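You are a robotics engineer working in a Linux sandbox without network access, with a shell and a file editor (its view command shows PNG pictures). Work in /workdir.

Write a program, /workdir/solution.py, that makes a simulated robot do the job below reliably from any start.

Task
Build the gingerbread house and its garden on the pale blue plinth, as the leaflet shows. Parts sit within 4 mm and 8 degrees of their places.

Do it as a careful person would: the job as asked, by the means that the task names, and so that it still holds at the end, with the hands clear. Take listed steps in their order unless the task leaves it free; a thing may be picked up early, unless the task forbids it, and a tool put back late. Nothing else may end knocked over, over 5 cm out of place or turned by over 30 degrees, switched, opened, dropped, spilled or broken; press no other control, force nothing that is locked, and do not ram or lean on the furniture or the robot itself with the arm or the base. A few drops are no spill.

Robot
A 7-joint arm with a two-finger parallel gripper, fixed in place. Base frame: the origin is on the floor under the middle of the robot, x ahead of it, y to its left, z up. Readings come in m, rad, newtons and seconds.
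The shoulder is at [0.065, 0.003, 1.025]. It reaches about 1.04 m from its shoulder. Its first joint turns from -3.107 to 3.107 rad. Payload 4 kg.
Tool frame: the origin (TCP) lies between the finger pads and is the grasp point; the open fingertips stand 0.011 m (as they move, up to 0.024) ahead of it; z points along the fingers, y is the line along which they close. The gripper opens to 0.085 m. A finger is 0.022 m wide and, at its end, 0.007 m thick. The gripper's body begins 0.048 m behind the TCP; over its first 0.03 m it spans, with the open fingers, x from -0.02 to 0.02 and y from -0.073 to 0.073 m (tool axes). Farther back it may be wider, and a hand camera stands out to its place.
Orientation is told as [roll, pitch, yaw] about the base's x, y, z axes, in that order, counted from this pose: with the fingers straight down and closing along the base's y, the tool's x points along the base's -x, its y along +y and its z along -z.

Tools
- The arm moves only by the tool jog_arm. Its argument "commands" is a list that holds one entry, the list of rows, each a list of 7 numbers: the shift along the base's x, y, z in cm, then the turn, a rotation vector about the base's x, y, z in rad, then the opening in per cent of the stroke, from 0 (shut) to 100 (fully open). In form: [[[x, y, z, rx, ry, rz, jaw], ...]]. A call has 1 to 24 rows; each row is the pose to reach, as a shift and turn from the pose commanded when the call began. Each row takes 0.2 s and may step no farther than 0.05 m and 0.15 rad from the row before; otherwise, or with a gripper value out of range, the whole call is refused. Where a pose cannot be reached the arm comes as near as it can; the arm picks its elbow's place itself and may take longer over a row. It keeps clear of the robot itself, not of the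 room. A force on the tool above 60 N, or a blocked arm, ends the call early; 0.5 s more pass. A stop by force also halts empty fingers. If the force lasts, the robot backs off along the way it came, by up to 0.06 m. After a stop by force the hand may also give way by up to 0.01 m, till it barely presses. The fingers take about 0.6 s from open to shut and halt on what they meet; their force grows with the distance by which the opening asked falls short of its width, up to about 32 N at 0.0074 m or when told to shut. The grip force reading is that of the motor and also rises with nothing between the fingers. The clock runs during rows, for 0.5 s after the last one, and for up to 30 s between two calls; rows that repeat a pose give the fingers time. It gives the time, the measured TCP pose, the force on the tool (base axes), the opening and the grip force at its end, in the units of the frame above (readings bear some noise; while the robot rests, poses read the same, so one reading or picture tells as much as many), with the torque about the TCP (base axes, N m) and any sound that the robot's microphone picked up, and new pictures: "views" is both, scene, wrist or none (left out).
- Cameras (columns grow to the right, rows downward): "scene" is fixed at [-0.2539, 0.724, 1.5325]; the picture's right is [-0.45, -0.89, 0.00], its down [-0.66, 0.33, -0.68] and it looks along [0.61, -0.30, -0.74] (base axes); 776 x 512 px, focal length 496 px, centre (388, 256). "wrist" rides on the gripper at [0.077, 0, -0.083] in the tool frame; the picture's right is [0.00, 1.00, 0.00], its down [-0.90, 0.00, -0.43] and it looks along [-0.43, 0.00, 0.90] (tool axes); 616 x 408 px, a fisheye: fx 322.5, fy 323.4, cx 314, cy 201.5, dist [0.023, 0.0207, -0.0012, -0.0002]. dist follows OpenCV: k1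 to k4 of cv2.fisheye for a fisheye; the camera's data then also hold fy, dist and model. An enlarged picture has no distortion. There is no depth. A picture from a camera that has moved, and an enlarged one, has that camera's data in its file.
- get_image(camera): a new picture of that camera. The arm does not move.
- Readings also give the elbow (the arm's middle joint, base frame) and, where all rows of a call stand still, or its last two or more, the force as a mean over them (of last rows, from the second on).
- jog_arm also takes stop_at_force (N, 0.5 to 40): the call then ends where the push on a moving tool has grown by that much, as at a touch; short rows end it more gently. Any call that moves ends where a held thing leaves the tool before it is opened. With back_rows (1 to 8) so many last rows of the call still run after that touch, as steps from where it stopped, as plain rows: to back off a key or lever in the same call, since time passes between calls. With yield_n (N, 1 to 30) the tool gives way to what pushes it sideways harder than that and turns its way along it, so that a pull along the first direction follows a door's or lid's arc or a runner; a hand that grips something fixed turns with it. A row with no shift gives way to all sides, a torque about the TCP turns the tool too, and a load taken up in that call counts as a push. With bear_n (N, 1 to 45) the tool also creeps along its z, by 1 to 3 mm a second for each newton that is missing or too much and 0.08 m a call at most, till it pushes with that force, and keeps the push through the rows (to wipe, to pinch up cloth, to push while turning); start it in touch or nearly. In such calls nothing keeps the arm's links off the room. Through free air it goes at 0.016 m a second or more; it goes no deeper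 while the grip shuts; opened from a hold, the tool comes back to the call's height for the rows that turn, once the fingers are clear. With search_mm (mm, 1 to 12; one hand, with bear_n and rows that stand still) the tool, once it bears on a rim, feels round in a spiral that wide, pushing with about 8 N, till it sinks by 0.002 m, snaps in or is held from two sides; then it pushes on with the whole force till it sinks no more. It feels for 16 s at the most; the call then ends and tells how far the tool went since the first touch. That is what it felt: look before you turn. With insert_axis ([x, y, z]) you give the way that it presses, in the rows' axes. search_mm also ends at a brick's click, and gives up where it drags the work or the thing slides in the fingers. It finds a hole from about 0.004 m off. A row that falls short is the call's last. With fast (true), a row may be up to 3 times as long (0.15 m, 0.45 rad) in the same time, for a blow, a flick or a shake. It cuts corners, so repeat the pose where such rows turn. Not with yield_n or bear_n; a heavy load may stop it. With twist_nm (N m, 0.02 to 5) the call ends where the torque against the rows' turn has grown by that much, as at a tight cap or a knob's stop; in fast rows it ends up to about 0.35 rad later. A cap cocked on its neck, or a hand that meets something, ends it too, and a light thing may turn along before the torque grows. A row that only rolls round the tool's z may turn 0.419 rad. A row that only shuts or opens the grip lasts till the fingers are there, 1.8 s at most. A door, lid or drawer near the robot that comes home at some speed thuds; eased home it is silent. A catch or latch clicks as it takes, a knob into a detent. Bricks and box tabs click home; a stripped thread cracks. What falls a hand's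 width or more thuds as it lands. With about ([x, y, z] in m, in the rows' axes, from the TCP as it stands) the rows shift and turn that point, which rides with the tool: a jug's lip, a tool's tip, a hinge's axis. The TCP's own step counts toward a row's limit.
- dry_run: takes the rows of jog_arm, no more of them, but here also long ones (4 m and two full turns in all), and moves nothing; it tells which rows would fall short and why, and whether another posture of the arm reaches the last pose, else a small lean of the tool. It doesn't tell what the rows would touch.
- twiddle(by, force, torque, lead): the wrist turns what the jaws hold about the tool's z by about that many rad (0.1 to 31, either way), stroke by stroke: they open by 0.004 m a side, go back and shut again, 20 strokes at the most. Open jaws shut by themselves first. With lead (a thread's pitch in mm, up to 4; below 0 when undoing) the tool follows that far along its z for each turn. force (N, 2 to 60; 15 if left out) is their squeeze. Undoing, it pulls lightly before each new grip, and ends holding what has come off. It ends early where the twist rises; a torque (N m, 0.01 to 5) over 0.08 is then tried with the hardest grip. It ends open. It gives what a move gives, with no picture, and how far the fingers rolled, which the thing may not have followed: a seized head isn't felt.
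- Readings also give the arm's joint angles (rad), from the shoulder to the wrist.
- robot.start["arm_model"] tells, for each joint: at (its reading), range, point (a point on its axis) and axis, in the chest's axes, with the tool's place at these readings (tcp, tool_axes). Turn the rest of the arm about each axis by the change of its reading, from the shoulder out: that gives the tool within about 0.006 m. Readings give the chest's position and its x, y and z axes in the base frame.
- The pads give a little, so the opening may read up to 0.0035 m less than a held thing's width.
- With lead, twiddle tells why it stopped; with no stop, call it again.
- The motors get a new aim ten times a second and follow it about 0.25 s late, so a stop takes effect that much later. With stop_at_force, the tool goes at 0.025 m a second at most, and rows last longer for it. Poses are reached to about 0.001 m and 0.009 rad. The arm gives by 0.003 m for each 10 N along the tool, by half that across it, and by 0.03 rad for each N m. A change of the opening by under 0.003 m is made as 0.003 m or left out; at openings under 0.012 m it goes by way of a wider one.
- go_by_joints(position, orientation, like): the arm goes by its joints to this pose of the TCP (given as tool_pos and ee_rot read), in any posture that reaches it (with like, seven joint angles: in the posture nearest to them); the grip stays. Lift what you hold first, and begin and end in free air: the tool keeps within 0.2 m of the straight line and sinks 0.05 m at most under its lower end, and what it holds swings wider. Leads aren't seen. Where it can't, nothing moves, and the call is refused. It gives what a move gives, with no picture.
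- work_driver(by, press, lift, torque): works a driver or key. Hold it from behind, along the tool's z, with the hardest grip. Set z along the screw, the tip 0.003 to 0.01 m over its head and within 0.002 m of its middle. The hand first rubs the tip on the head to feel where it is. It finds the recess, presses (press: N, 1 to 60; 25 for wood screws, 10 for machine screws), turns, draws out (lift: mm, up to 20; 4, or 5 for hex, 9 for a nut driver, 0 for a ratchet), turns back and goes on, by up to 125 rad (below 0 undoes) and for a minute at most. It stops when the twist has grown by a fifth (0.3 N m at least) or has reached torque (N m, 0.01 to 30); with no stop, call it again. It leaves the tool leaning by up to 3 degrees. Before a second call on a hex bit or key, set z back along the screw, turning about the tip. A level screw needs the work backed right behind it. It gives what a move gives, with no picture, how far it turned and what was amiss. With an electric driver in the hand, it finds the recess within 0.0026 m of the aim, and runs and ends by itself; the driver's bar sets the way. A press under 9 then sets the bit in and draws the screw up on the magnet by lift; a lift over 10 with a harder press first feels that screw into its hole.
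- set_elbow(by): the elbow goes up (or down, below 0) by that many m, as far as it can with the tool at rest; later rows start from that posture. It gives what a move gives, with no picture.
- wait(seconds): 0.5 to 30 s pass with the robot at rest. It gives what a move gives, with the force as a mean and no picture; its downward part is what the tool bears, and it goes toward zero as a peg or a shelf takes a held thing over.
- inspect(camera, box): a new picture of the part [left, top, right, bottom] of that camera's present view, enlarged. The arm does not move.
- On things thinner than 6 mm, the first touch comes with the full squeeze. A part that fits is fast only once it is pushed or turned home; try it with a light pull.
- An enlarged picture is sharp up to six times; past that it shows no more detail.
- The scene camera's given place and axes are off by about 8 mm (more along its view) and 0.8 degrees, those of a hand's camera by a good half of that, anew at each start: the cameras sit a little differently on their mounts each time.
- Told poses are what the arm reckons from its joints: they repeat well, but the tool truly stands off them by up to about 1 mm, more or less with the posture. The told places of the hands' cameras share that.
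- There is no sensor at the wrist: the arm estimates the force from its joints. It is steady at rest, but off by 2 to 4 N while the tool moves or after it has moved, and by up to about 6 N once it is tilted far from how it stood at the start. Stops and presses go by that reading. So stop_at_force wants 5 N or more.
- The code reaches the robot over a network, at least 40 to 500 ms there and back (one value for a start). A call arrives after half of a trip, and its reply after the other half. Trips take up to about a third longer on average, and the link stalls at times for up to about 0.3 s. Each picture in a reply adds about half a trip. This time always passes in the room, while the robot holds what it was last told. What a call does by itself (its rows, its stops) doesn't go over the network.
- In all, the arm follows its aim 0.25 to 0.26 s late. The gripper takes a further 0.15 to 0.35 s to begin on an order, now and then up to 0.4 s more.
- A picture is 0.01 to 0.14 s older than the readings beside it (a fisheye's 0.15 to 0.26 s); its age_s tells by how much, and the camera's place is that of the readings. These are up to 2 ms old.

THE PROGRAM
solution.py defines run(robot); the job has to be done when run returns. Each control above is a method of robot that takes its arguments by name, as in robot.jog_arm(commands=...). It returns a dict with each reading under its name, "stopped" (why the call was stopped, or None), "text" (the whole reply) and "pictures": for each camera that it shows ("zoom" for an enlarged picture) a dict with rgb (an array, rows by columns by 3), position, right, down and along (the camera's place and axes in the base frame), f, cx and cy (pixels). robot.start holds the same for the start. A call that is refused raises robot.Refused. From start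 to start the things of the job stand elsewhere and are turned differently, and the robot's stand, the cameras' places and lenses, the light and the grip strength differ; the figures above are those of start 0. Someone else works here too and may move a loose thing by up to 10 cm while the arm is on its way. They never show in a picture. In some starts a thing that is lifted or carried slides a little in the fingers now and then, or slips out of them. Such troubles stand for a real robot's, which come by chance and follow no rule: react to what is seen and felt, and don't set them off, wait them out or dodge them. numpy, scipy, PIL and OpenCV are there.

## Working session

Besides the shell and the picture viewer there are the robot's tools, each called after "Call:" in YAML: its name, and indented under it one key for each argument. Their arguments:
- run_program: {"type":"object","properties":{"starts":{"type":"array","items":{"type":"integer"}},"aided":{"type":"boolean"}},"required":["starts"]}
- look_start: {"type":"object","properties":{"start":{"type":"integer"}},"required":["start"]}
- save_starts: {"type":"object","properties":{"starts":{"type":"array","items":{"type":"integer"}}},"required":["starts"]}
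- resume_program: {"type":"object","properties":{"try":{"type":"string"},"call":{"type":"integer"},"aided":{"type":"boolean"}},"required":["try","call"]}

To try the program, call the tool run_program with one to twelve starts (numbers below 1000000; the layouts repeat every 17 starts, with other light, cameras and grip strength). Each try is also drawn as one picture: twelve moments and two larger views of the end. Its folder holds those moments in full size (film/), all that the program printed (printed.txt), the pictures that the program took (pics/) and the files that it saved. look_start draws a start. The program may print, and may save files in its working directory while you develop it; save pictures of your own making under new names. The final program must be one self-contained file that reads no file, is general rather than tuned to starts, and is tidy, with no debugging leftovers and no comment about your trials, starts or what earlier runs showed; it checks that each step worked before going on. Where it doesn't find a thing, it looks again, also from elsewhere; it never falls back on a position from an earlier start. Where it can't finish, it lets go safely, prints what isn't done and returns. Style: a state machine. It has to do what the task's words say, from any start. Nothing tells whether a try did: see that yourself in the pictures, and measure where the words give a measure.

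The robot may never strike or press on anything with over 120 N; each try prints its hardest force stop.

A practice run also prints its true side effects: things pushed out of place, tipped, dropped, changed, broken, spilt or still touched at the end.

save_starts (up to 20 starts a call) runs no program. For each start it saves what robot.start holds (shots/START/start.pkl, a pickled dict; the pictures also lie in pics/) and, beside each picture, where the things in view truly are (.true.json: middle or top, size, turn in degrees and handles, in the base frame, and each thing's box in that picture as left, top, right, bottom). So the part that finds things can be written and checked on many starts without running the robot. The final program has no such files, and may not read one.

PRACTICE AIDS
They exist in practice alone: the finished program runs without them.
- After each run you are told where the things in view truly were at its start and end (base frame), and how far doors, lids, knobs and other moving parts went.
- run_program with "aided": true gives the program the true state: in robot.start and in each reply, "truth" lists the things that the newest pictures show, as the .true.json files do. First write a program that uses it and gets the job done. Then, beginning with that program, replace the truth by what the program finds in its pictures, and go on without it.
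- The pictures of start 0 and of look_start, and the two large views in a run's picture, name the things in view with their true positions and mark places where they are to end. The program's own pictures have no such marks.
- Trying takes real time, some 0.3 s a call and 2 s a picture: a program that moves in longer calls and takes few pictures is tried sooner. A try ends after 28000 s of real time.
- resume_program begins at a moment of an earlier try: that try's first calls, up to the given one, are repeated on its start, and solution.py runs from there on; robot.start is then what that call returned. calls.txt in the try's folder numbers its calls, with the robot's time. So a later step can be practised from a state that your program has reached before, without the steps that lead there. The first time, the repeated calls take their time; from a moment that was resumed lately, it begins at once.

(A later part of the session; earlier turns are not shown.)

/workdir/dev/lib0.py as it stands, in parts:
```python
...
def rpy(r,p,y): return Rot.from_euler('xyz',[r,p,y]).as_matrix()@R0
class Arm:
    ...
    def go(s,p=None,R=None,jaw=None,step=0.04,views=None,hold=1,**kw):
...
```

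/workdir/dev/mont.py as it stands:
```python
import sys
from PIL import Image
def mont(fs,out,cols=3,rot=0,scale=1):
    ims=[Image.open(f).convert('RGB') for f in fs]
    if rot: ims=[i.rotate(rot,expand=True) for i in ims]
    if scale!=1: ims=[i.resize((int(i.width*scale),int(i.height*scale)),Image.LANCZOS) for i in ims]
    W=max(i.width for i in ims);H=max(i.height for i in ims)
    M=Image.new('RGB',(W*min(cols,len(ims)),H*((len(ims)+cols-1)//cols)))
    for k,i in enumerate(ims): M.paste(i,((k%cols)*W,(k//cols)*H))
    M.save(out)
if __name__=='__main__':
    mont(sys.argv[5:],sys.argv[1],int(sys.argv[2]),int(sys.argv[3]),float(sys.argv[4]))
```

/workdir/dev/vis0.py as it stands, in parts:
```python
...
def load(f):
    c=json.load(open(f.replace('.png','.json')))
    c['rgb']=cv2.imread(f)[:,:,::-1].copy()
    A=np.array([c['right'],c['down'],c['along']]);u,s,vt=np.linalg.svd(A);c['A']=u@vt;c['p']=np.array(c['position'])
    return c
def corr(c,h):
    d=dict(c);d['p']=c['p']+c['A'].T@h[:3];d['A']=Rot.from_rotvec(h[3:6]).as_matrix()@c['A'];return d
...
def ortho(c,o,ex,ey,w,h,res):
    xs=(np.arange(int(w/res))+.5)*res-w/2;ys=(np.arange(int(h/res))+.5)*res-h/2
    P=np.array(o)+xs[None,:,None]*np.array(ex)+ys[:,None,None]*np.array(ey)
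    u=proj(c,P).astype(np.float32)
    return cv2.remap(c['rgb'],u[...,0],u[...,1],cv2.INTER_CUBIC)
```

View /workdir/pics/m.png

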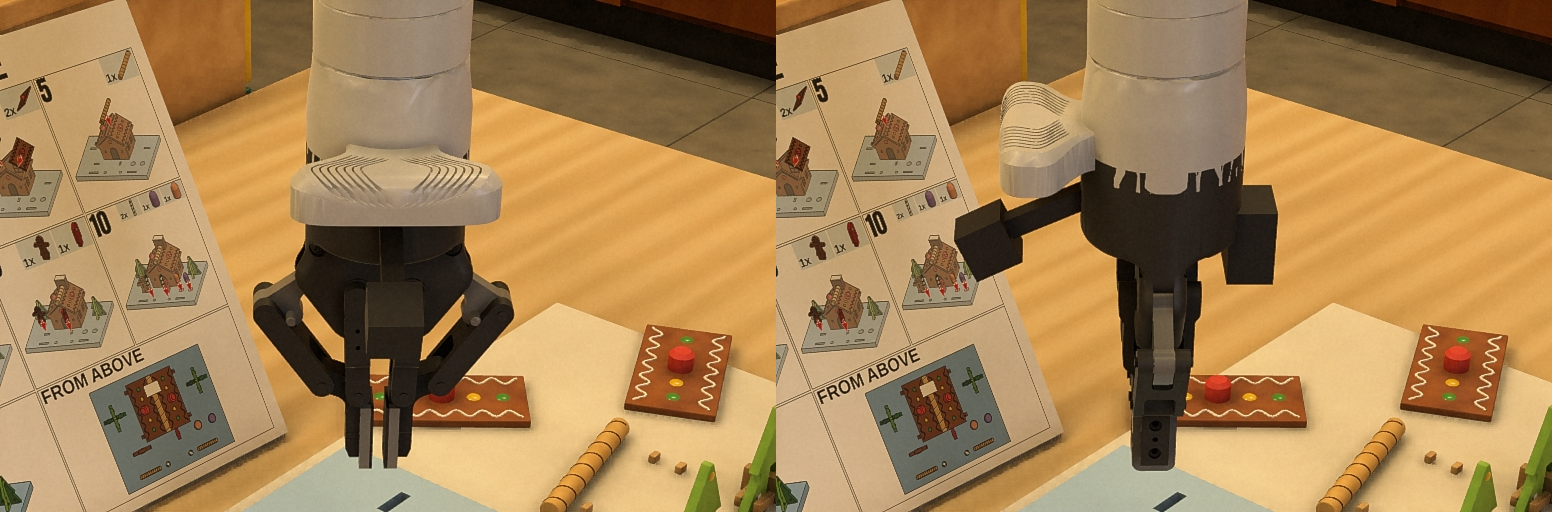

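View /workdir/pics/m2.png

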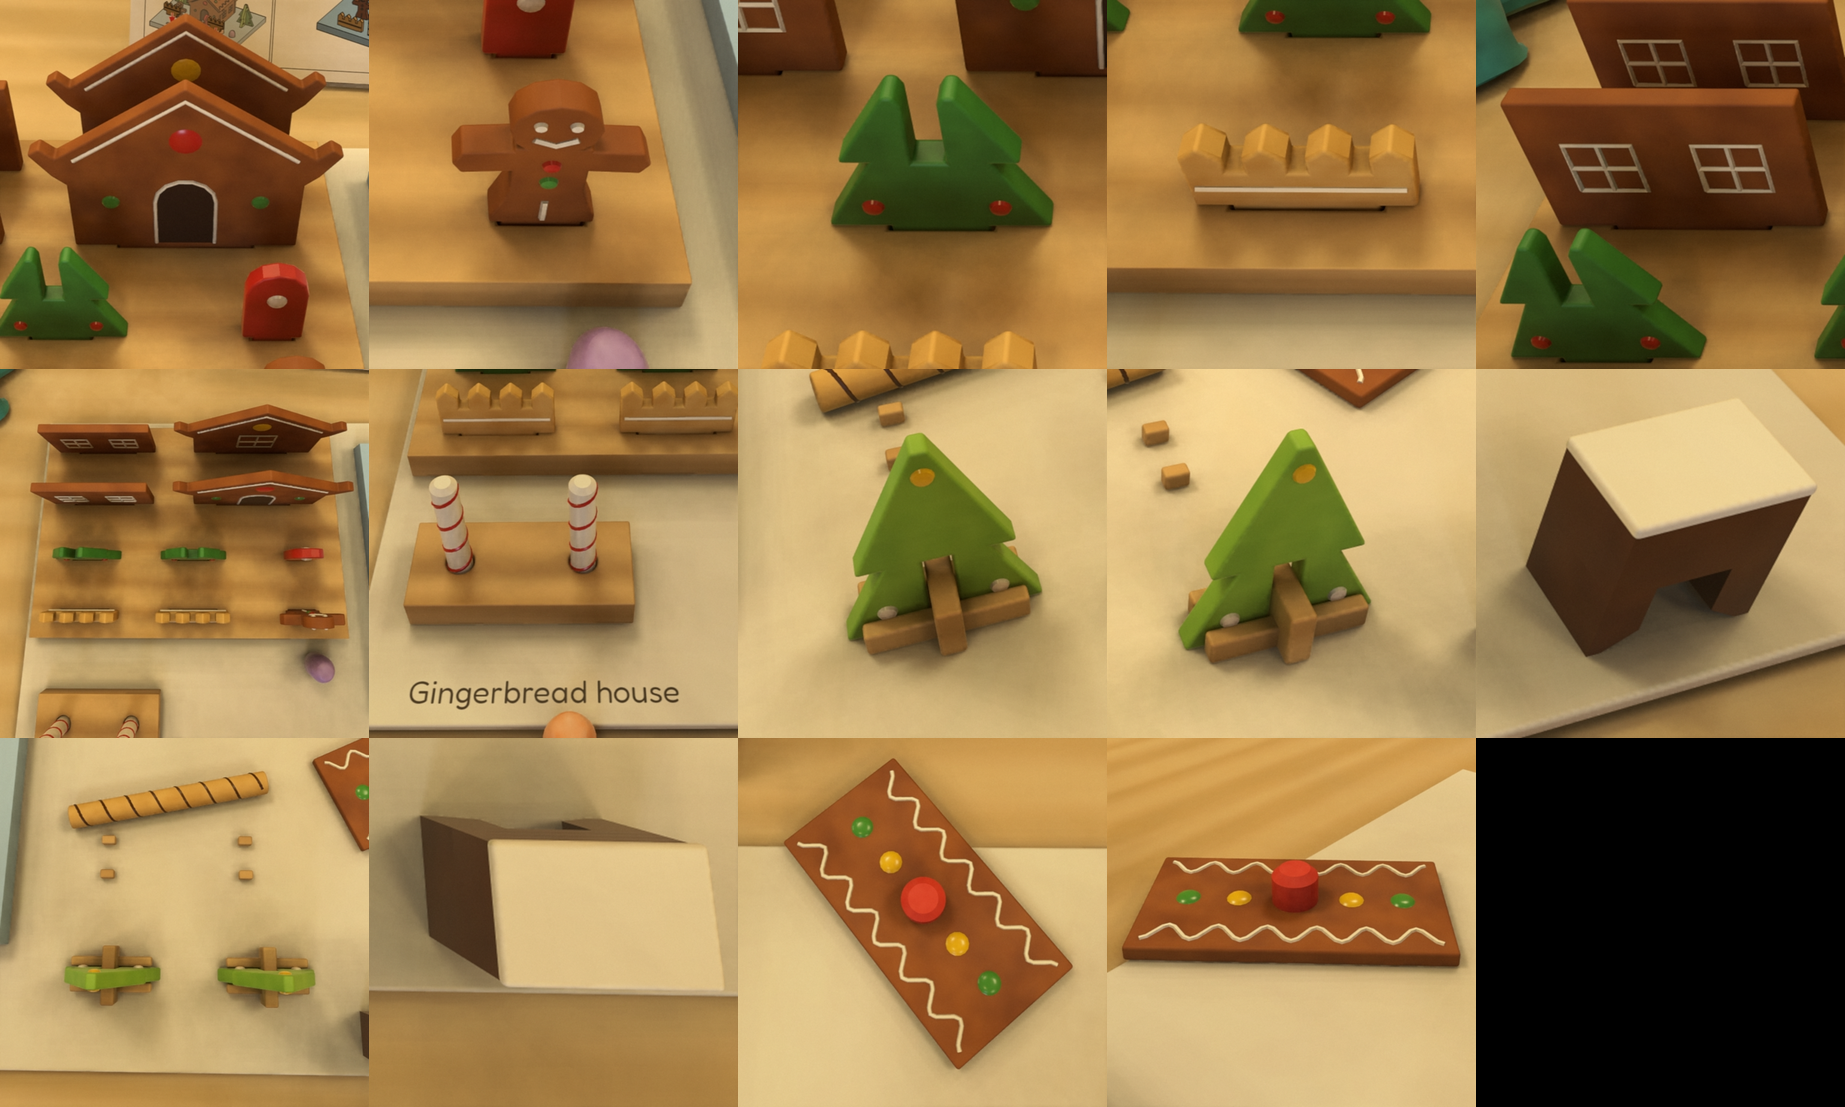

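```bash
cd /workdir/dev; cat >> vis0.py <<'EOF'
def grid(im,w,h,res,step=10,x0=0,y0=0):
    """draw mm ticks; image centre is (x0,y0) mm, up positive"""
    im=im.copy();H,W=im.shape[:2];ov=im.copy()
    for v in range(-300,301,step):
        x=int(round(W/2+(v-x0)/1000/res));y=int(round(H/2-(v-y0)/1000/res))
        if 0<=x<W: cv2.line(ov,(x,0),(x,H),(0,255,255),1);cv2.putText(im,str(v),(x+2,12),0,.4,(0,0,0),1);cv2.putText(ov,str(v),(x+2,12),0,.4,(0,0,0),1)
        if 0<=y<H: cv2.line(ov,(0,y),(W,y),(0,255,255),1);cv2.putText(im,str(v),(2,y-2),0,.4,(0,0,0),1);cv2.putText(ov,str(v),(2,y-2),0,.4,(0,0,0),1)
    return cv2.addWeighted(im,.6,ov,.4,0)
def save(f,ims,cols=3):
    W=max(i.shape[1] for i in ims);H=max(i.shape[0] for i in ims);M=np.zeros((H*((len(ims)+cols-1)//cols),W*min(cols,len(ims)),3),np.uint8)
    for k,i in enumerate(ims): M[(k//cols)*H:(k//cols)*H+i.shape[0],(k%cols)*W:(k%cols)*W+i.shape[1]]=i
    cv2.imwrite(f,M[:,:,::-1])
EOF
cat > t3.py <<'EOF'
from vis0 import *
h=np.array([-0.0007,-0.0036,0.0052,-0.0021,-0.0054,-0.0026])
L=lambda n:corr(load(f'../runs/007_start12/pics/{n:03d}_zoom.png'),h)
def face(n,x,y,zc,w,hh,res,z0=0.742):
    o=np.array([x-0.0035,y,z0+zc])+[0.0005,0.0002,0.001]
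    return grid(ortho(L(n),o,[0,-1,0],[0,0,-1],w,hh,res),w,hh,res,10,0,zc*1000)
ims=[face(9,.555,.355,.048,.14,.11,.00015),face(13,.555,.48,.03,.1,.07,.00015)]
save('../pics/m.png',ims,2)
ims=[face(10,.465,.32,.028,.06,.065,.00012),face(9,.51,.32,.028,.06,.065,.00012),face(11,.51,.405,.028,.06,.065,.00012),face(12,.465,.405,.028,.06,.065,.00012),face(22,.38,-.08,.034,.06,.075,.00012,.726),face(18,.3935,.5,.028,.06,.075,.00012)]
save('../pics/m2.png',ims,3)
EOF
python3 t3.py
```

```text
(no output)
```

View /workdir/pics/m.png

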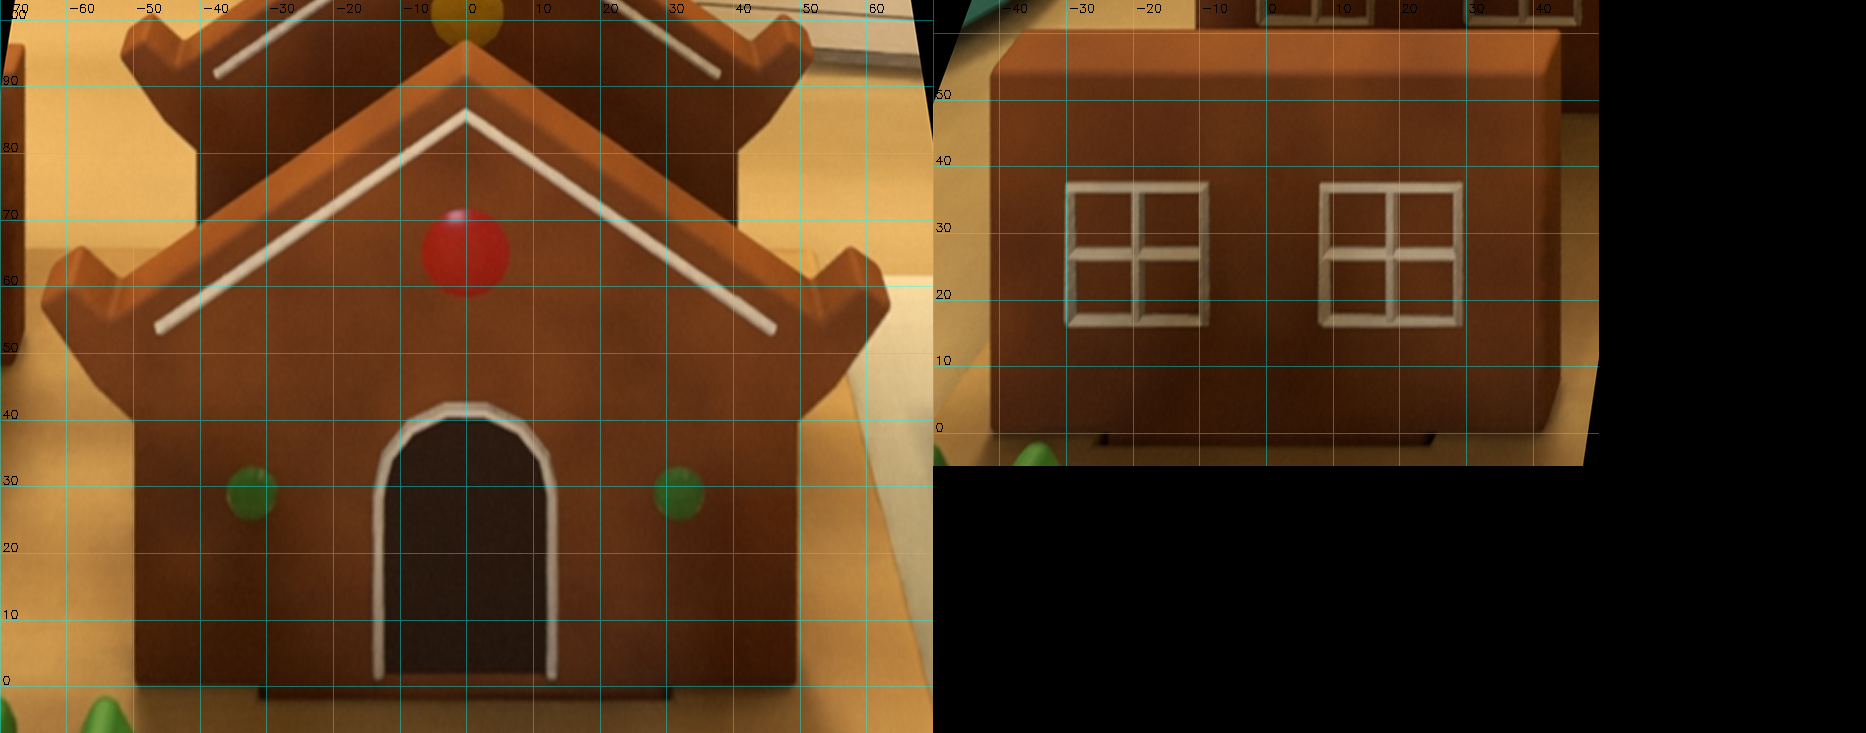

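View /workdir/pics/m2.png

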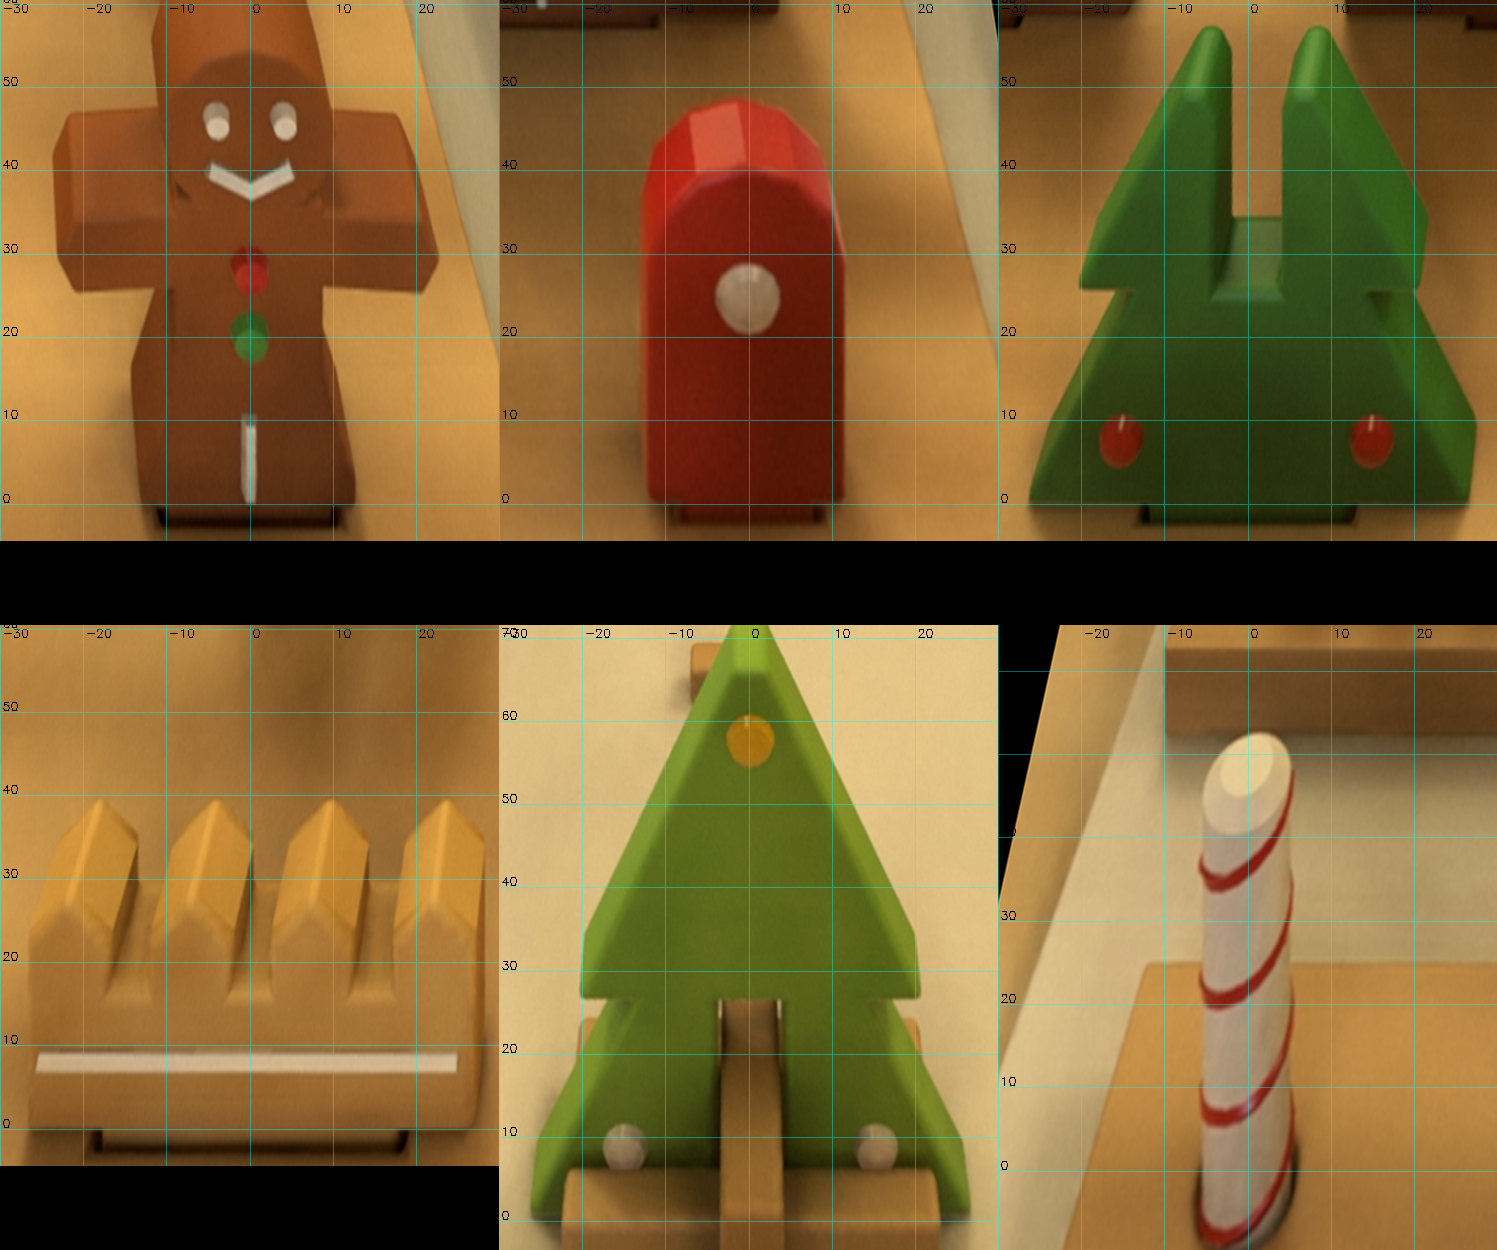

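```bash
cd /workdir; cat >> dev/lib0.py <<'EOF'
def sz(robot,P,h):
    c=robot.start['pictures']['scene'];X=np.array([c['right'],c['down'],c['along']])@(np.array(P)-c['position'])
    u=np.array([c['cx'],c['cy']])+c['f']*X[:2]/X[2];s=c['f']*h/X[2]
    robot.inspect(camera='scene',box=[int(max(0,u[0]-s*1.5)),int(max(0,u[1]-s)),int(min(776,u[0]+s*1.5)),int(min(512,u[1]+s))])
def pr(t,r): print(t,r['time_s'],r['tool_pos'],r['ee_rot'],'F',r['contact_force'],r['moment'],r['gripper_width'],r['grip_force'],r['stopped'])
EOF
cat dev/lib0.py > solution.py; cat >> solution.py <<'EOF'
def run(robot):
    a=Arm(robot); R=rpy(0,0,-math.pi/2)
    r=a.go([0.555,0.355,0.90],R,jaw=30,views='wrist');pr('above',r);print(r['joint angles'])
    pr('down',a.go([0.555,0.355,0.838]))
    pr('grip',a.go(jaw=0,hold=0))
    pr('grip',a.go(jaw=0,hold=2))
    r=a.go([0.555,0.355,0.90],step=0.015,views='wrist');pr('lift',r)
    a.go([0.484,0.12,0.90]); sz(robot,[0.484,0.12,0.84],0.07)
    r=a.go([0.484,0.12,0.858],views='wrist');pr('hover',r)
    robot.inspect(camera='wrist',box=[190,40,440,290]); sz(robot,[0.484,0.12,0.79],0.07)
    for d in [(0.0003,0,0),(0.0003,0,0),(0,0.0003,0),(0,0.0003,0),(-0.0006,0,0),(0,-0.0006,0)]:
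        pr(str(d),a.go(a.p+d,hold=0))
    pr('wait',robot.wait(seconds=1))
    r=a.go([0.484,0.12,0.835],step=0.003,stop_at_force=8);pr('in',r);print(r['text'])
    pr('wait',robot.wait(seconds=1))
    sz(robot,[0.484,0.12,0.79],0.07)
    pr('open',a.go(jaw=30,hold=0))
    pr('up',a.go(a.p+[0,0,0.06]))
EOF
```

```text
(no output)
```

Call:
run_program:
  starts: [12]

```text
start 12: the program ran to its end; ended at 33 s after 22 calls; force stops 0; side effects: ginger front broken; picture: runs/008_start12/film.png
truly, at the start (base frame, m): candy stick middle [0.39, 0.5, 0.76], turned -90.0 degrees; window gable middle [0.6, 0.355, 0.781], turned -90.0 degrees; side wall middle [0.6, 0.48, 0.762], turned -90.0 degrees; side wall middle [0.555, 0.48, 0.762], turned -90.0 degrees; chocolate chimney middle [0.351, -0.233, 0.745], turned -90.0 degrees; door gable middle [0.555, 0.355, 0.781], turned -90.0 degrees; dark tree half middle [0.51, 0.49, 0.76], turned -90.0 degrees; dark tree half middle [0.51, 0.405, 0.76], turned -90.0 degrees; biscuit door middle [0.51, 0.32, 0.755], turned -90.0 degrees; gingerbread figure middle [0.465, 0.32, 0.763], turned -90.0 degrees; wafer fence middle [0.465, 0.49, 0.749], turned -90.0 degrees; wafer fence middle [0.465, 0.405, 0.749], turned -90.0 degrees; light tree half middle [0.38, -0.08, 0.759], turned -90.0 degrees; roof panel middle [0.605, -0.122, 0.736], turned -50.0 degrees; gumdrop middle [0.32, 0.455, 0.734], turned -80.0 degrees; light tree half middle [0.38, -0.165, 0.759], turned -90.0 degrees
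truly, at the end (base frame, m): candy stick middle [0.39, 0.5, 0.76], turned -90.0 degrees; window gable middle [0.6, 0.355, 0.781], turned -90.0 degrees; side wall middle [0.6, 0.48, 0.762], turned -90.0 degrees; side wall middle [0.555, 0.48, 0.762], turned -90.0 degrees; chocolate chimney middle [0.351, -0.233, 0.745], turned -90.0 degrees; door gable middle [13.6, 7.6, -59.959], turned -90.0 degrees; dark tree half middle [0.51, 0.49, 0.76], turned -90.0 degrees; dark tree half middle [0.51, 0.405, 0.76], turned -90.0 degrees; biscuit door middle [0.51, 0.32, 0.755], turned -90.0 degrees; gingerbread figure middle [0.462, 0.32, 0.763], turned -90.0 degrees; wafer fence middle [0.465, 0.49, 0.749], turned -90.0 degrees; wafer fence middle [0.465, 0.405, 0.749], turned -90.0 degrees; light tree half middle [0.38, -0.08, 0.759], turned -90.0 degrees; roof panel middle [0.605, -0.122, 0.736], turned -50.0 degrees; gumdrop middle [0.32, 0.455, 0.734], turned -80.0 degrees; light tree half middle [0.38, -0.165, 0.759], turned -90.0 degrees
bove 3.3 [0.5553, 0.3557, 0.8999] [-0.002, -0.004, -1.573] F [1.4, -2.7, 2.6] [0.36, 0.17, 0.0] 0.026 0.0 None
[0.431, 0.881, -0.443, 1.04, 0.353, 1.292, 0.742]
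down 5.0 [0.5548, 0.355, 0.8385] [-0.002, -0.002, -1.571] F [1.4, -0.7, -0.3] [0.29, 0.23, -0.02] 0.026 0.0 None
grip 6.5 [0.5548, 0.3549, 0.8383] [-0.002, -0.002, -1.571] F [1.3, -0.8, -0.3] [0.31, 0.22, -0.01] 0.0059 35.3 None
grip 7.9 [0.5548, 0.355, 0.8383] [-0.002, -0.002, -1.571] F [1.2, -0.8, -0.2] [0.31, 0.21, -0.01] 0.0059 35.1 None
lift 10.0 [0.5547, 0.3554, 0.9002] [-0.002, -0.002, -1.571] F [1.0, -0.8, -1.5] [0.21, 0.11, -0.03] 0.0059 35.5 None
hover 14.6 [0.4841, 0.1197, 0.8578] [-0.002, -0.002, -1.571] F [-0.3, -0.5, 0.4] [0.09, -0.09, 0.12] 0.0059 35.7 None
(0.0003, 0, 0) 17.0 [0.4841, 0.1197, 0.8581] [-0.002, -0.002, -1.571] F [-0.3, -0.4, 0.3] [0.09, -0.09, 0.13] 0.0059 35.1 None
(0.0003, 0, 0) 18.1 [0.4845, 0.1201, 0.8579] [-0.002, -0.002, -1.571] F [-0.7, 0.3, -0.7] [-0.01, -0.15, 0.12] 0.0059 35.4 None
(0, 0.0003, 0) 19.1 [0.4846, 0.1201, 0.8579] [-0.002, -0.002, -1.571] F [-0.6, 0.3, -0.5] [-0.01, -0.13, 0.12] 0.0059 35.6 None
(0, 0.0003, 0) 20.2 [0.4845, 0.1201, 0.8579] [-0.002, -0.002, -1.571] F [-0.6, 0.3, -0.5] [0.0, -0.13, 0.13] 0.0059 35.7 None
(-0.0006, 0, 0) 21.3 [0.4839, 0.1208, 0.858] [-0.002, -0.002, -1.571] F [0.2, -0.7, -0.6] [0.19, -0.04, 0.1] 0.0059 35.8 None
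(0, -0.0006, 0) 22.4 [0.4845, 0.1199, 0.8582] [-0.002, -0.002, -1.571] F [-0.2, -0.6, -0.5] [0.15, -0.05, 0.13] 0.0059 35.3 None
wait 24.2 [0.4845, 0.12, 0.8581] [-0.002, -0.002, -1.571] F [-0.3, -0.5, -0.4] [0.13, -0.05, 0.14] 0.0059 35.1 None
in 26.9 [0.4838, 0.1201, 0.8348] [-0.002, -0.002, -1.571] F [1.5, -1.5, 1.2] [0.22, 0.14, 0.1] 0.0059 35.5 None
time_s: 26.9
tool_pos: [0.4838, 0.1201, 0.8348]
ee_rot: [-0.002, -0.002, -1.571]
contact_force: [1.5, -1.5, 1.2]
moment: [0.22, 0.14, 0.1]
gripper_width: 0.0059
grip_force: 35.5
joint angles: [-0.033, 0.634, -0.459, 1.813, 0.382, 0.785, 0.949]
elbow: [0.306, -0.0139, 1.3661]
joints allow a turn about the tool's z of: [5.411, -2.793]
chest position: [-0.0001, 0.0, 1.0247]
chest axes: [[1.0, 0.0, 0.0], [0.0, 1.0, 0.0], [0.0, 0.0, 1.0]]
wait 28.8 [0.4838, 0.1201, 0.835] [-0.002, -0.002, -1.571] F [1.5, -1.5, 1.3] [0.2, 0.12, 0.1] 0.0059 35.1 None
open 30.9 [0.4838, 0.1201, 0.835] [-0.002, -0.002, -1.571] F [1.4, -1.5, 1.4] [0.2, 0.1, 0.1] 0.026 0.1 None
up 32.3 [0.4841, 0.1197, 0.8952] [0.0, -0.002, -1.571] F [0.3, -1.6, -1.5] [0.28, 0.02, 0.03] 0.026 0.0 None
```

```bash
cd /workdir; d=$(ls -d runs/*/|tail -1); ls $d/pics/*.png | xargs -n1 basename | tr '\n' ' '; python3 dev/mont.py pics/m.png 3 0 0.8 $(ls $d/pics/*.png|tail -n +3)
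```

```text
000_scene.png 000_wrist.png 001_wrist.png 006_wrist.png 009_zoom.png 010_wrist.png 011_zoom.png 012_zoom.png 024_zoom.png 
```

View /workdir/pics/m.png

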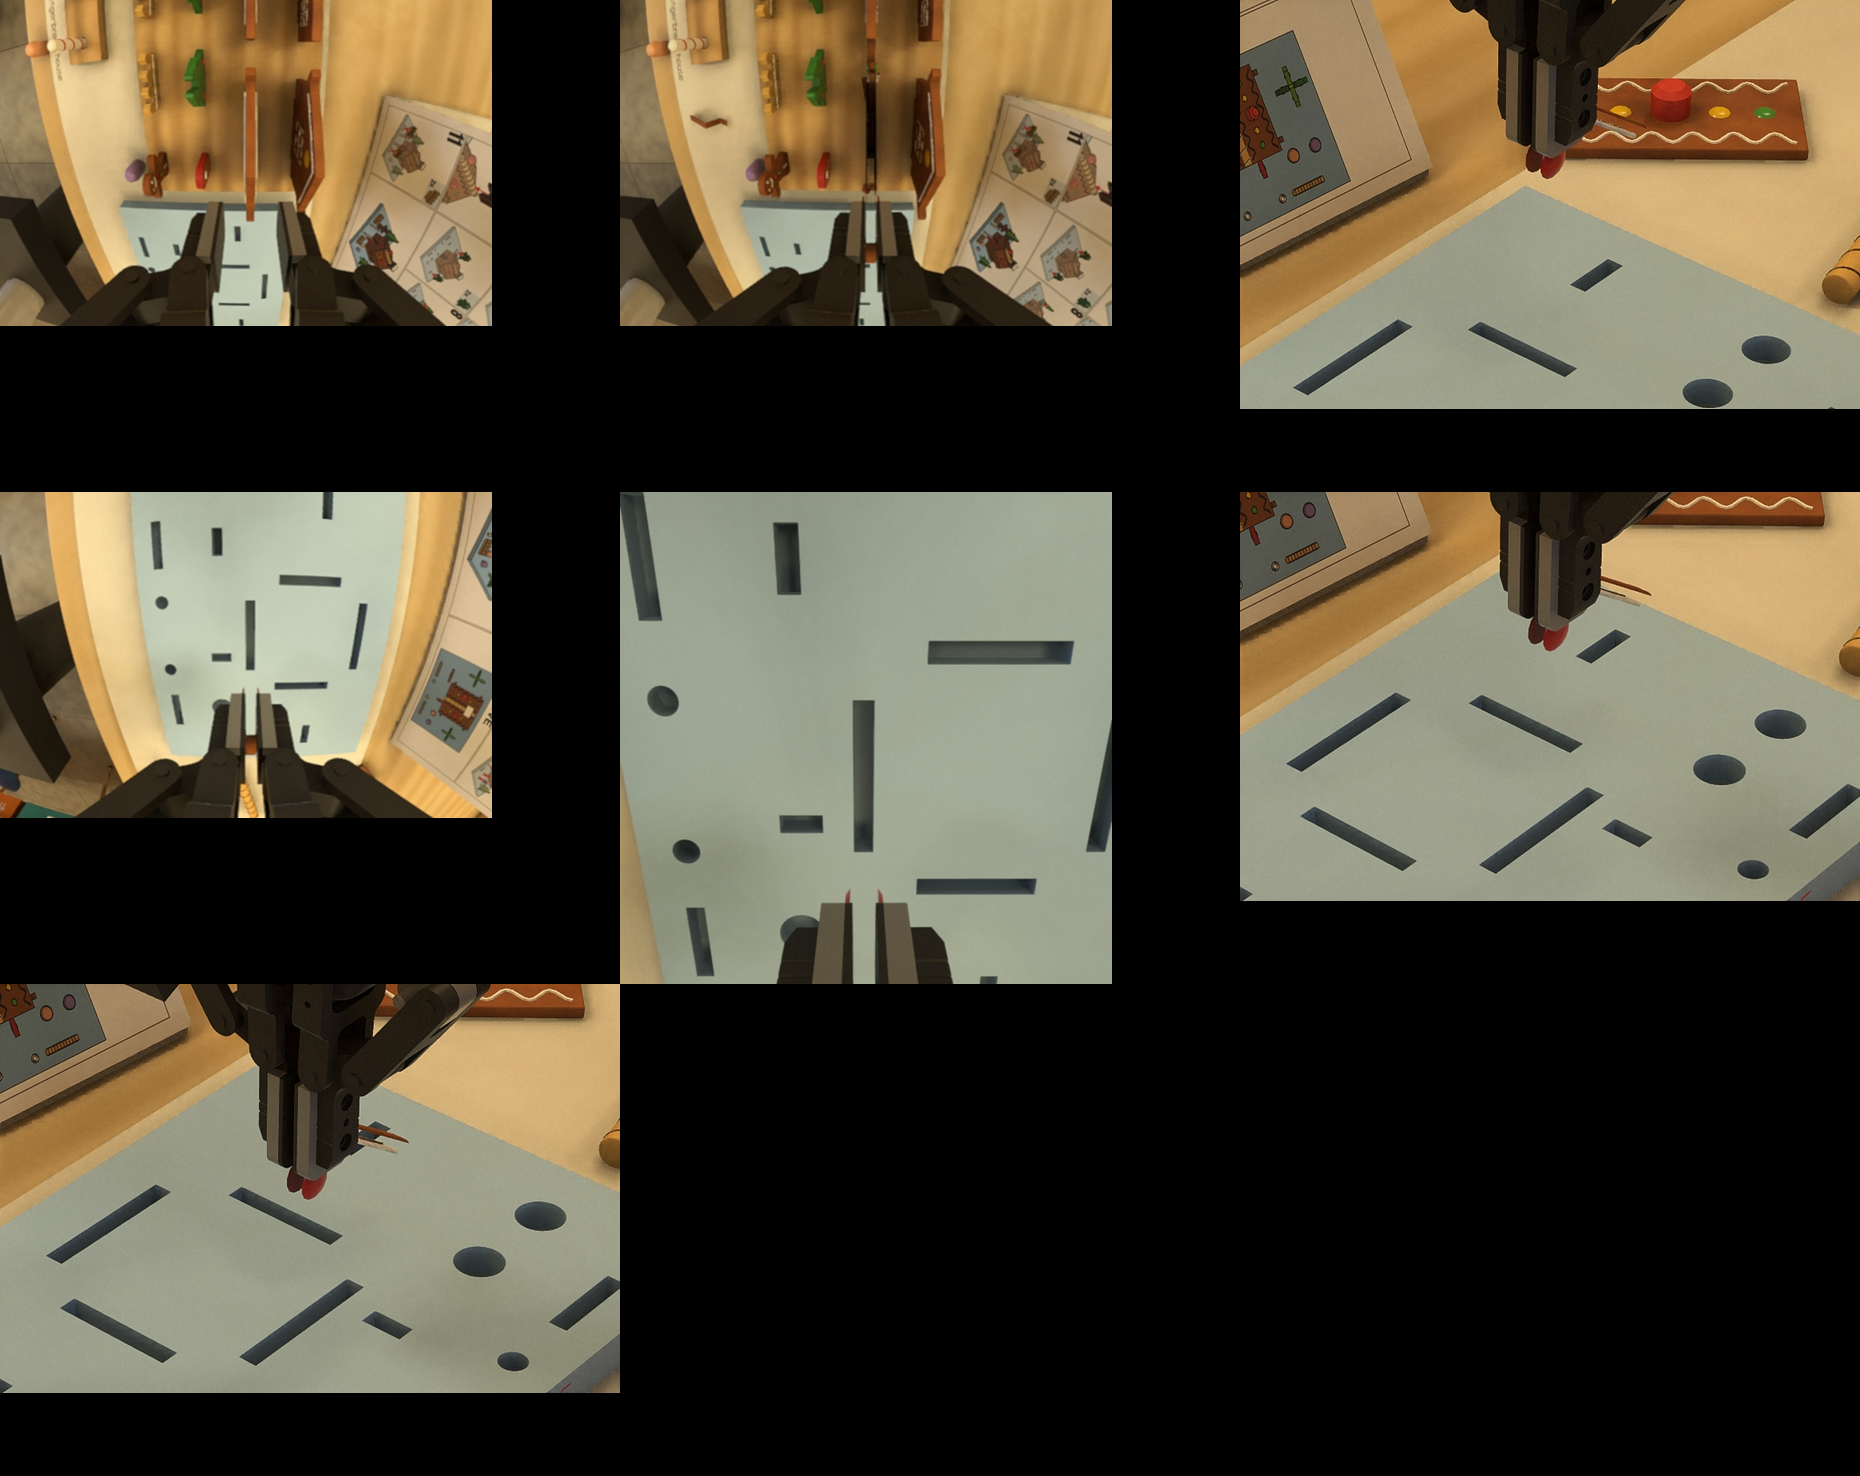

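```bash
cd /workdir; cat runs/008_start12/calls.txt | cut -c1-200 | head -8; cat dev/lib0.py > solution.py; cat >> solution.py <<'EOF'
def pr(t,r):
    tr=[(x['centre']) for x in r.get('truth',[]) if x['centre'][2]<0]
    print(t,r['time_s'],'F',r['contact_force'],r['gripper_width'],r['grip_force'],r['stopped'],[l for l in r['text'].split('\n') if 'ound' in l or 'hear' in l])
def run(robot):
    a=Arm(robot); R=rpy(0,0,-math.pi/2)
    for n,x,y,top,ws in [('gabF',.555,.355,.834,[7.5]),('gabB',.6,.355,.834,[7.0]),('wall',.555,.48,.796,[6.5]),('tree',.51,.49,.791,[6]),('tree',.51,.405,.791,[5]),('fig',.465,.32,.796,[4]),('door',.51,.32,.782,[3]),('fence',.465,.405,.769,[2])]:
        a.go([x,y,0.88],R,jaw=25)
        a.go([x,y,top+0.004])
        for w in ws:
            a.go(jaw=w/0.85,hold=0)
            pr(f'{n} {w}',robot.wait(seconds=0.5))
        pr('lift',a.go(a.p+[0,0,0.008],step=0.004))
        sz(robot,[x,y,0.78],0.06)
        a.go(a.p-[0,0,0.008],step=0.004)
        a.go(jaw=25,hold=0)
        a.go([x,y,0.88])
EOF
```

```text
1 3.3 s jog_arm
2 5.0 s jog_arm
3 6.5 s jog_arm
4 7.9 s jog_arm
5 10.0 s jog_arm
6 12.6 s jog_arm
7 13.0 s inspect
8 14.6 s jog_arm
```

Call:
run_program:
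  starts: [12]

```text
start 12: the program ran to its end; ended at 106 s after 72 calls; force stops 0; side effects: ginger lower2 broken; ginger door broken; ginger child broken; ginger fence2 broken; picture: runs/009_start12/film.png
truly, at the start (base frame, m): candy stick middle [0.39, 0.5, 0.76], turned -90.0 degrees; window gable middle [0.6, 0.355, 0.781], turned -90.0 degrees; side wall middle [0.6, 0.48, 0.762], turned -90.0 degrees; side wall middle [0.555, 0.48, 0.762], turned -90.0 degrees; chocolate chimney middle [0.351, -0.233, 0.745], turned -90.0 degrees; door gable middle [0.555, 0.355, 0.781], turned -90.0 degrees; dark tree half middle [0.51, 0.49, 0.76], turned -90.0 degrees; dark tree half middle [0.51, 0.405, 0.76], turned -90.0 degrees; biscuit door middle [0.51, 0.32, 0.755], turned -90.0 degrees; gingerbread figure middle [0.465, 0.32, 0.763], turned -90.0 degrees; wafer fence middle [0.465, 0.49, 0.749], turned -90.0 degrees; wafer fence middle [0.465, 0.405, 0.749], turned -90.0 degrees; light tree half middle [0.38, -0.08, 0.759], turned -90.0 degrees; roof panel middle [0.605, -0.122, 0.736], turned -50.0 degrees; gumdrop middle [0.32, 0.455, 0.734], turned -80.0 degrees; light tree half middle [0.38, -0.165, 0.759], turned -90.0 degrees
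truly, at the end (base frame, m): candy stick middle [0.39, 0.5, 0.76], turned -90.0 degrees; window gable middle [0.6, 0.355, 0.781], turned -90.0 degrees; side wall middle [0.6, 0.48, 0.762], turned -90.0 degrees; side wall middle [0.555, 0.48, 0.762], turned -90.0 degrees; chocolate chimney middle [0.351, -0.233, 0.745], turned -90.0 degrees; door gable middle [0.56, 0.355, 0.781], turned -90.0 degrees; dark tree half middle [0.51, 0.49, 0.76], turned -90.0 degrees; dark tree half middle [15.6, 7.6, -59.981], turned -90.0 degrees; biscuit door middle [16.6, 7.6, -59.986], turned -90.0 degrees; gingerbread figure middle [17.6, 7.6, -59.978], turned -90.0 degrees; wafer fence middle [0.465, 0.49, 0.749], turned -90.0 degrees; wafer fence middle [0.465, 0.405, 0.749], turned -90.0 degrees; light tree half middle [0.38, -0.08, 0.759], turned -90.0 degrees; roof panel middle [0.605, -0.122, 0.736], turned -50.0 degrees; gumdrop middle [0.32, 0.455, 0.734], turned -80.0 degrees; light tree half middle [0.38, -0.165, 0.759], turned -90.0 degrees
gabF 7.5 7.6 F [1.4, -1.2, -0.7] 0.0084 0.0 None []
lift 9.3 F [-0.4, 0.4, -2.2] 0.0084 0.1 None []
gabB 7.0 20.2 F [0.5, -1.2, 2.2] 0.0067 0.4 None []
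lift 21.9 F [0.1, -0.5, -0.9] 0.0067 0.2 None []
wall 6.5 33.2 F [3.3, -1.2, 0.1] 0.0073 2.6 None []
lift 34.8 F [3.3, -0.8, -1.8] 0.0067 2.8 None []
tree 6 46.2 F [1.0, -0.9, 1.0] 0.0073 3.9 None []
lift 47.9 F [0.5, -1.0, -0.9] 0.0073 4.4 None []
tree 5 59.1 F [-0.1, -0.8, 0.1] 0.0092 20.2 None []
lift 60.8 F [1.0, -0.7, -1.3] 0.0092 20.6 None []
fig 4 72.8 F [2.7, -1.2, -1.3] 0.0092 23.8 None []
lift 74.5 F [0.9, -2.0, -3.2] 0.0092 23.8 None []
door 3 85.8 F [-0.2, -0.7, 0.0] 0.0095 36.7 None []
lift 87.5 F [1.4, -1.1, -2.4] 0.0095 36.4 None []
fence 2 99.2 F [0.7, -2.2, 0.3] 0.0067 33.1 None []
lift 100.9 F [0.4, -0.3, -2.2] 0.0067 33.0 None []
```

```bash
cd /workdir; d=$(ls -d runs/*/|tail -1); python3 dev/mont.py pics/m.png 4 0 0.55 $(ls $d/pics/*.png|tail -n +3)
```

```text
(no output)
```

View /workdir/pics/m.png

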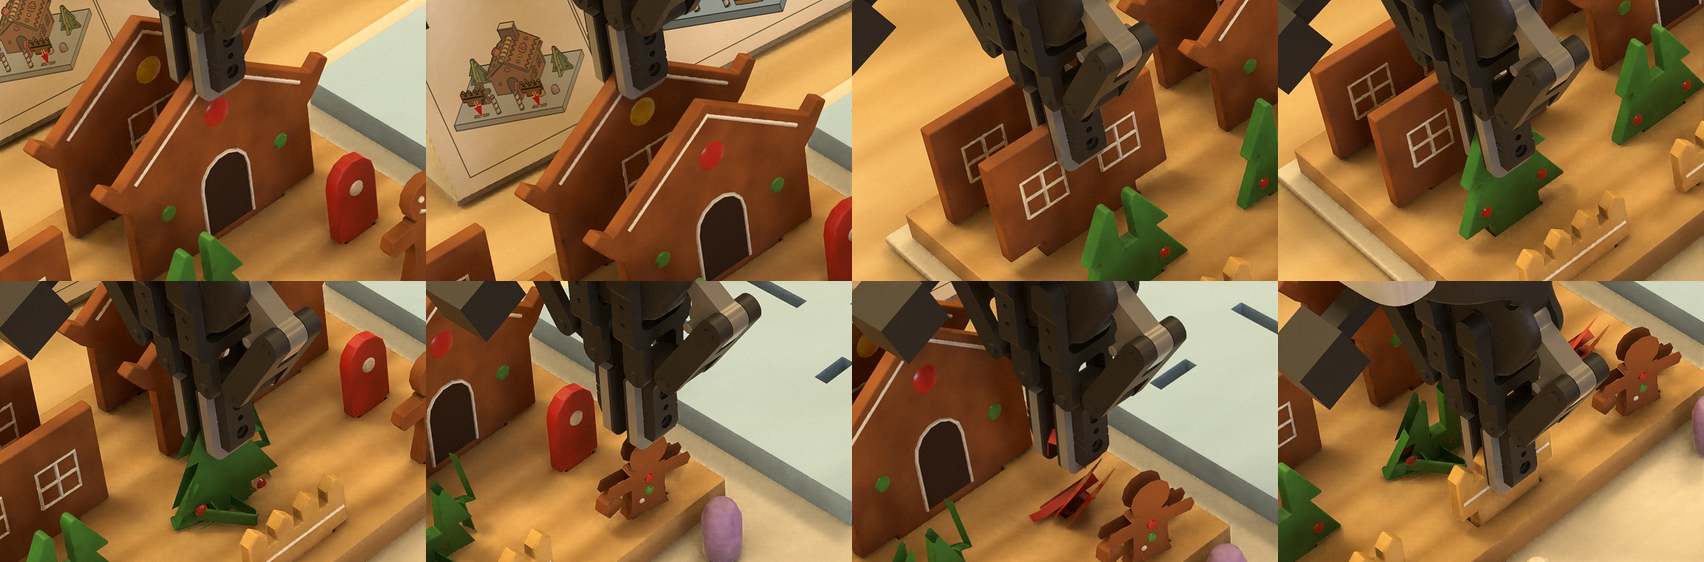

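```bash
cd /workdir/dev; cat > t4.py <<'EOF'
from vis0 import *
h=np.array([-0.0007,-0.0036,0.0052,-0.0021,-0.0054,-0.0026])
L=lambda n:corr(load(f'../runs/007_start12/pics/{n:03d}_zoom.png'),h)
off=np.array([0.0005,0.0002,0.001])
def pl(n,o,ex,ey,w,hh,res,x0=0,y0=0,step=10): return grid(ortho(L(n),np.array(o)+off,ex,ey,w,hh,res),w,hh,res,step,x0,y0)
a=np.radians(-50);e1=np.array([np.cos(a),np.sin(a),0]);e2=np.array([-np.sin(a),np.cos(a),0])
ims=[pl(30,[.605,-.122,.732],e2,e1,.13,.07,.0002),
pl(33,[.605,-.122,.736],e2,[0,0,-1],.06,.04,.0001,0,10,5),
pl(27,[.473,-.1,.733],[0,-1,0],[-1,0,0],.15,.06,.00024),
pl(24,[.351-.0105,-.233,.746],[0,-1,0],[0,0,-1],.05,.05,.0001,0,20,5),
pl(28,[.351,-.233,.765],[0,-1,0],[-1,0,0],.05,.04,.0001,0,0,5),
]
c=load('../runs/003_start12/pics/012_zoom.png');ims.append(c['rgb'][150:500,380:776].repeat(1,0))
save('../pics/m.png',ims,3)
EOF
python3 t4.py
```

```text
(no output)
```

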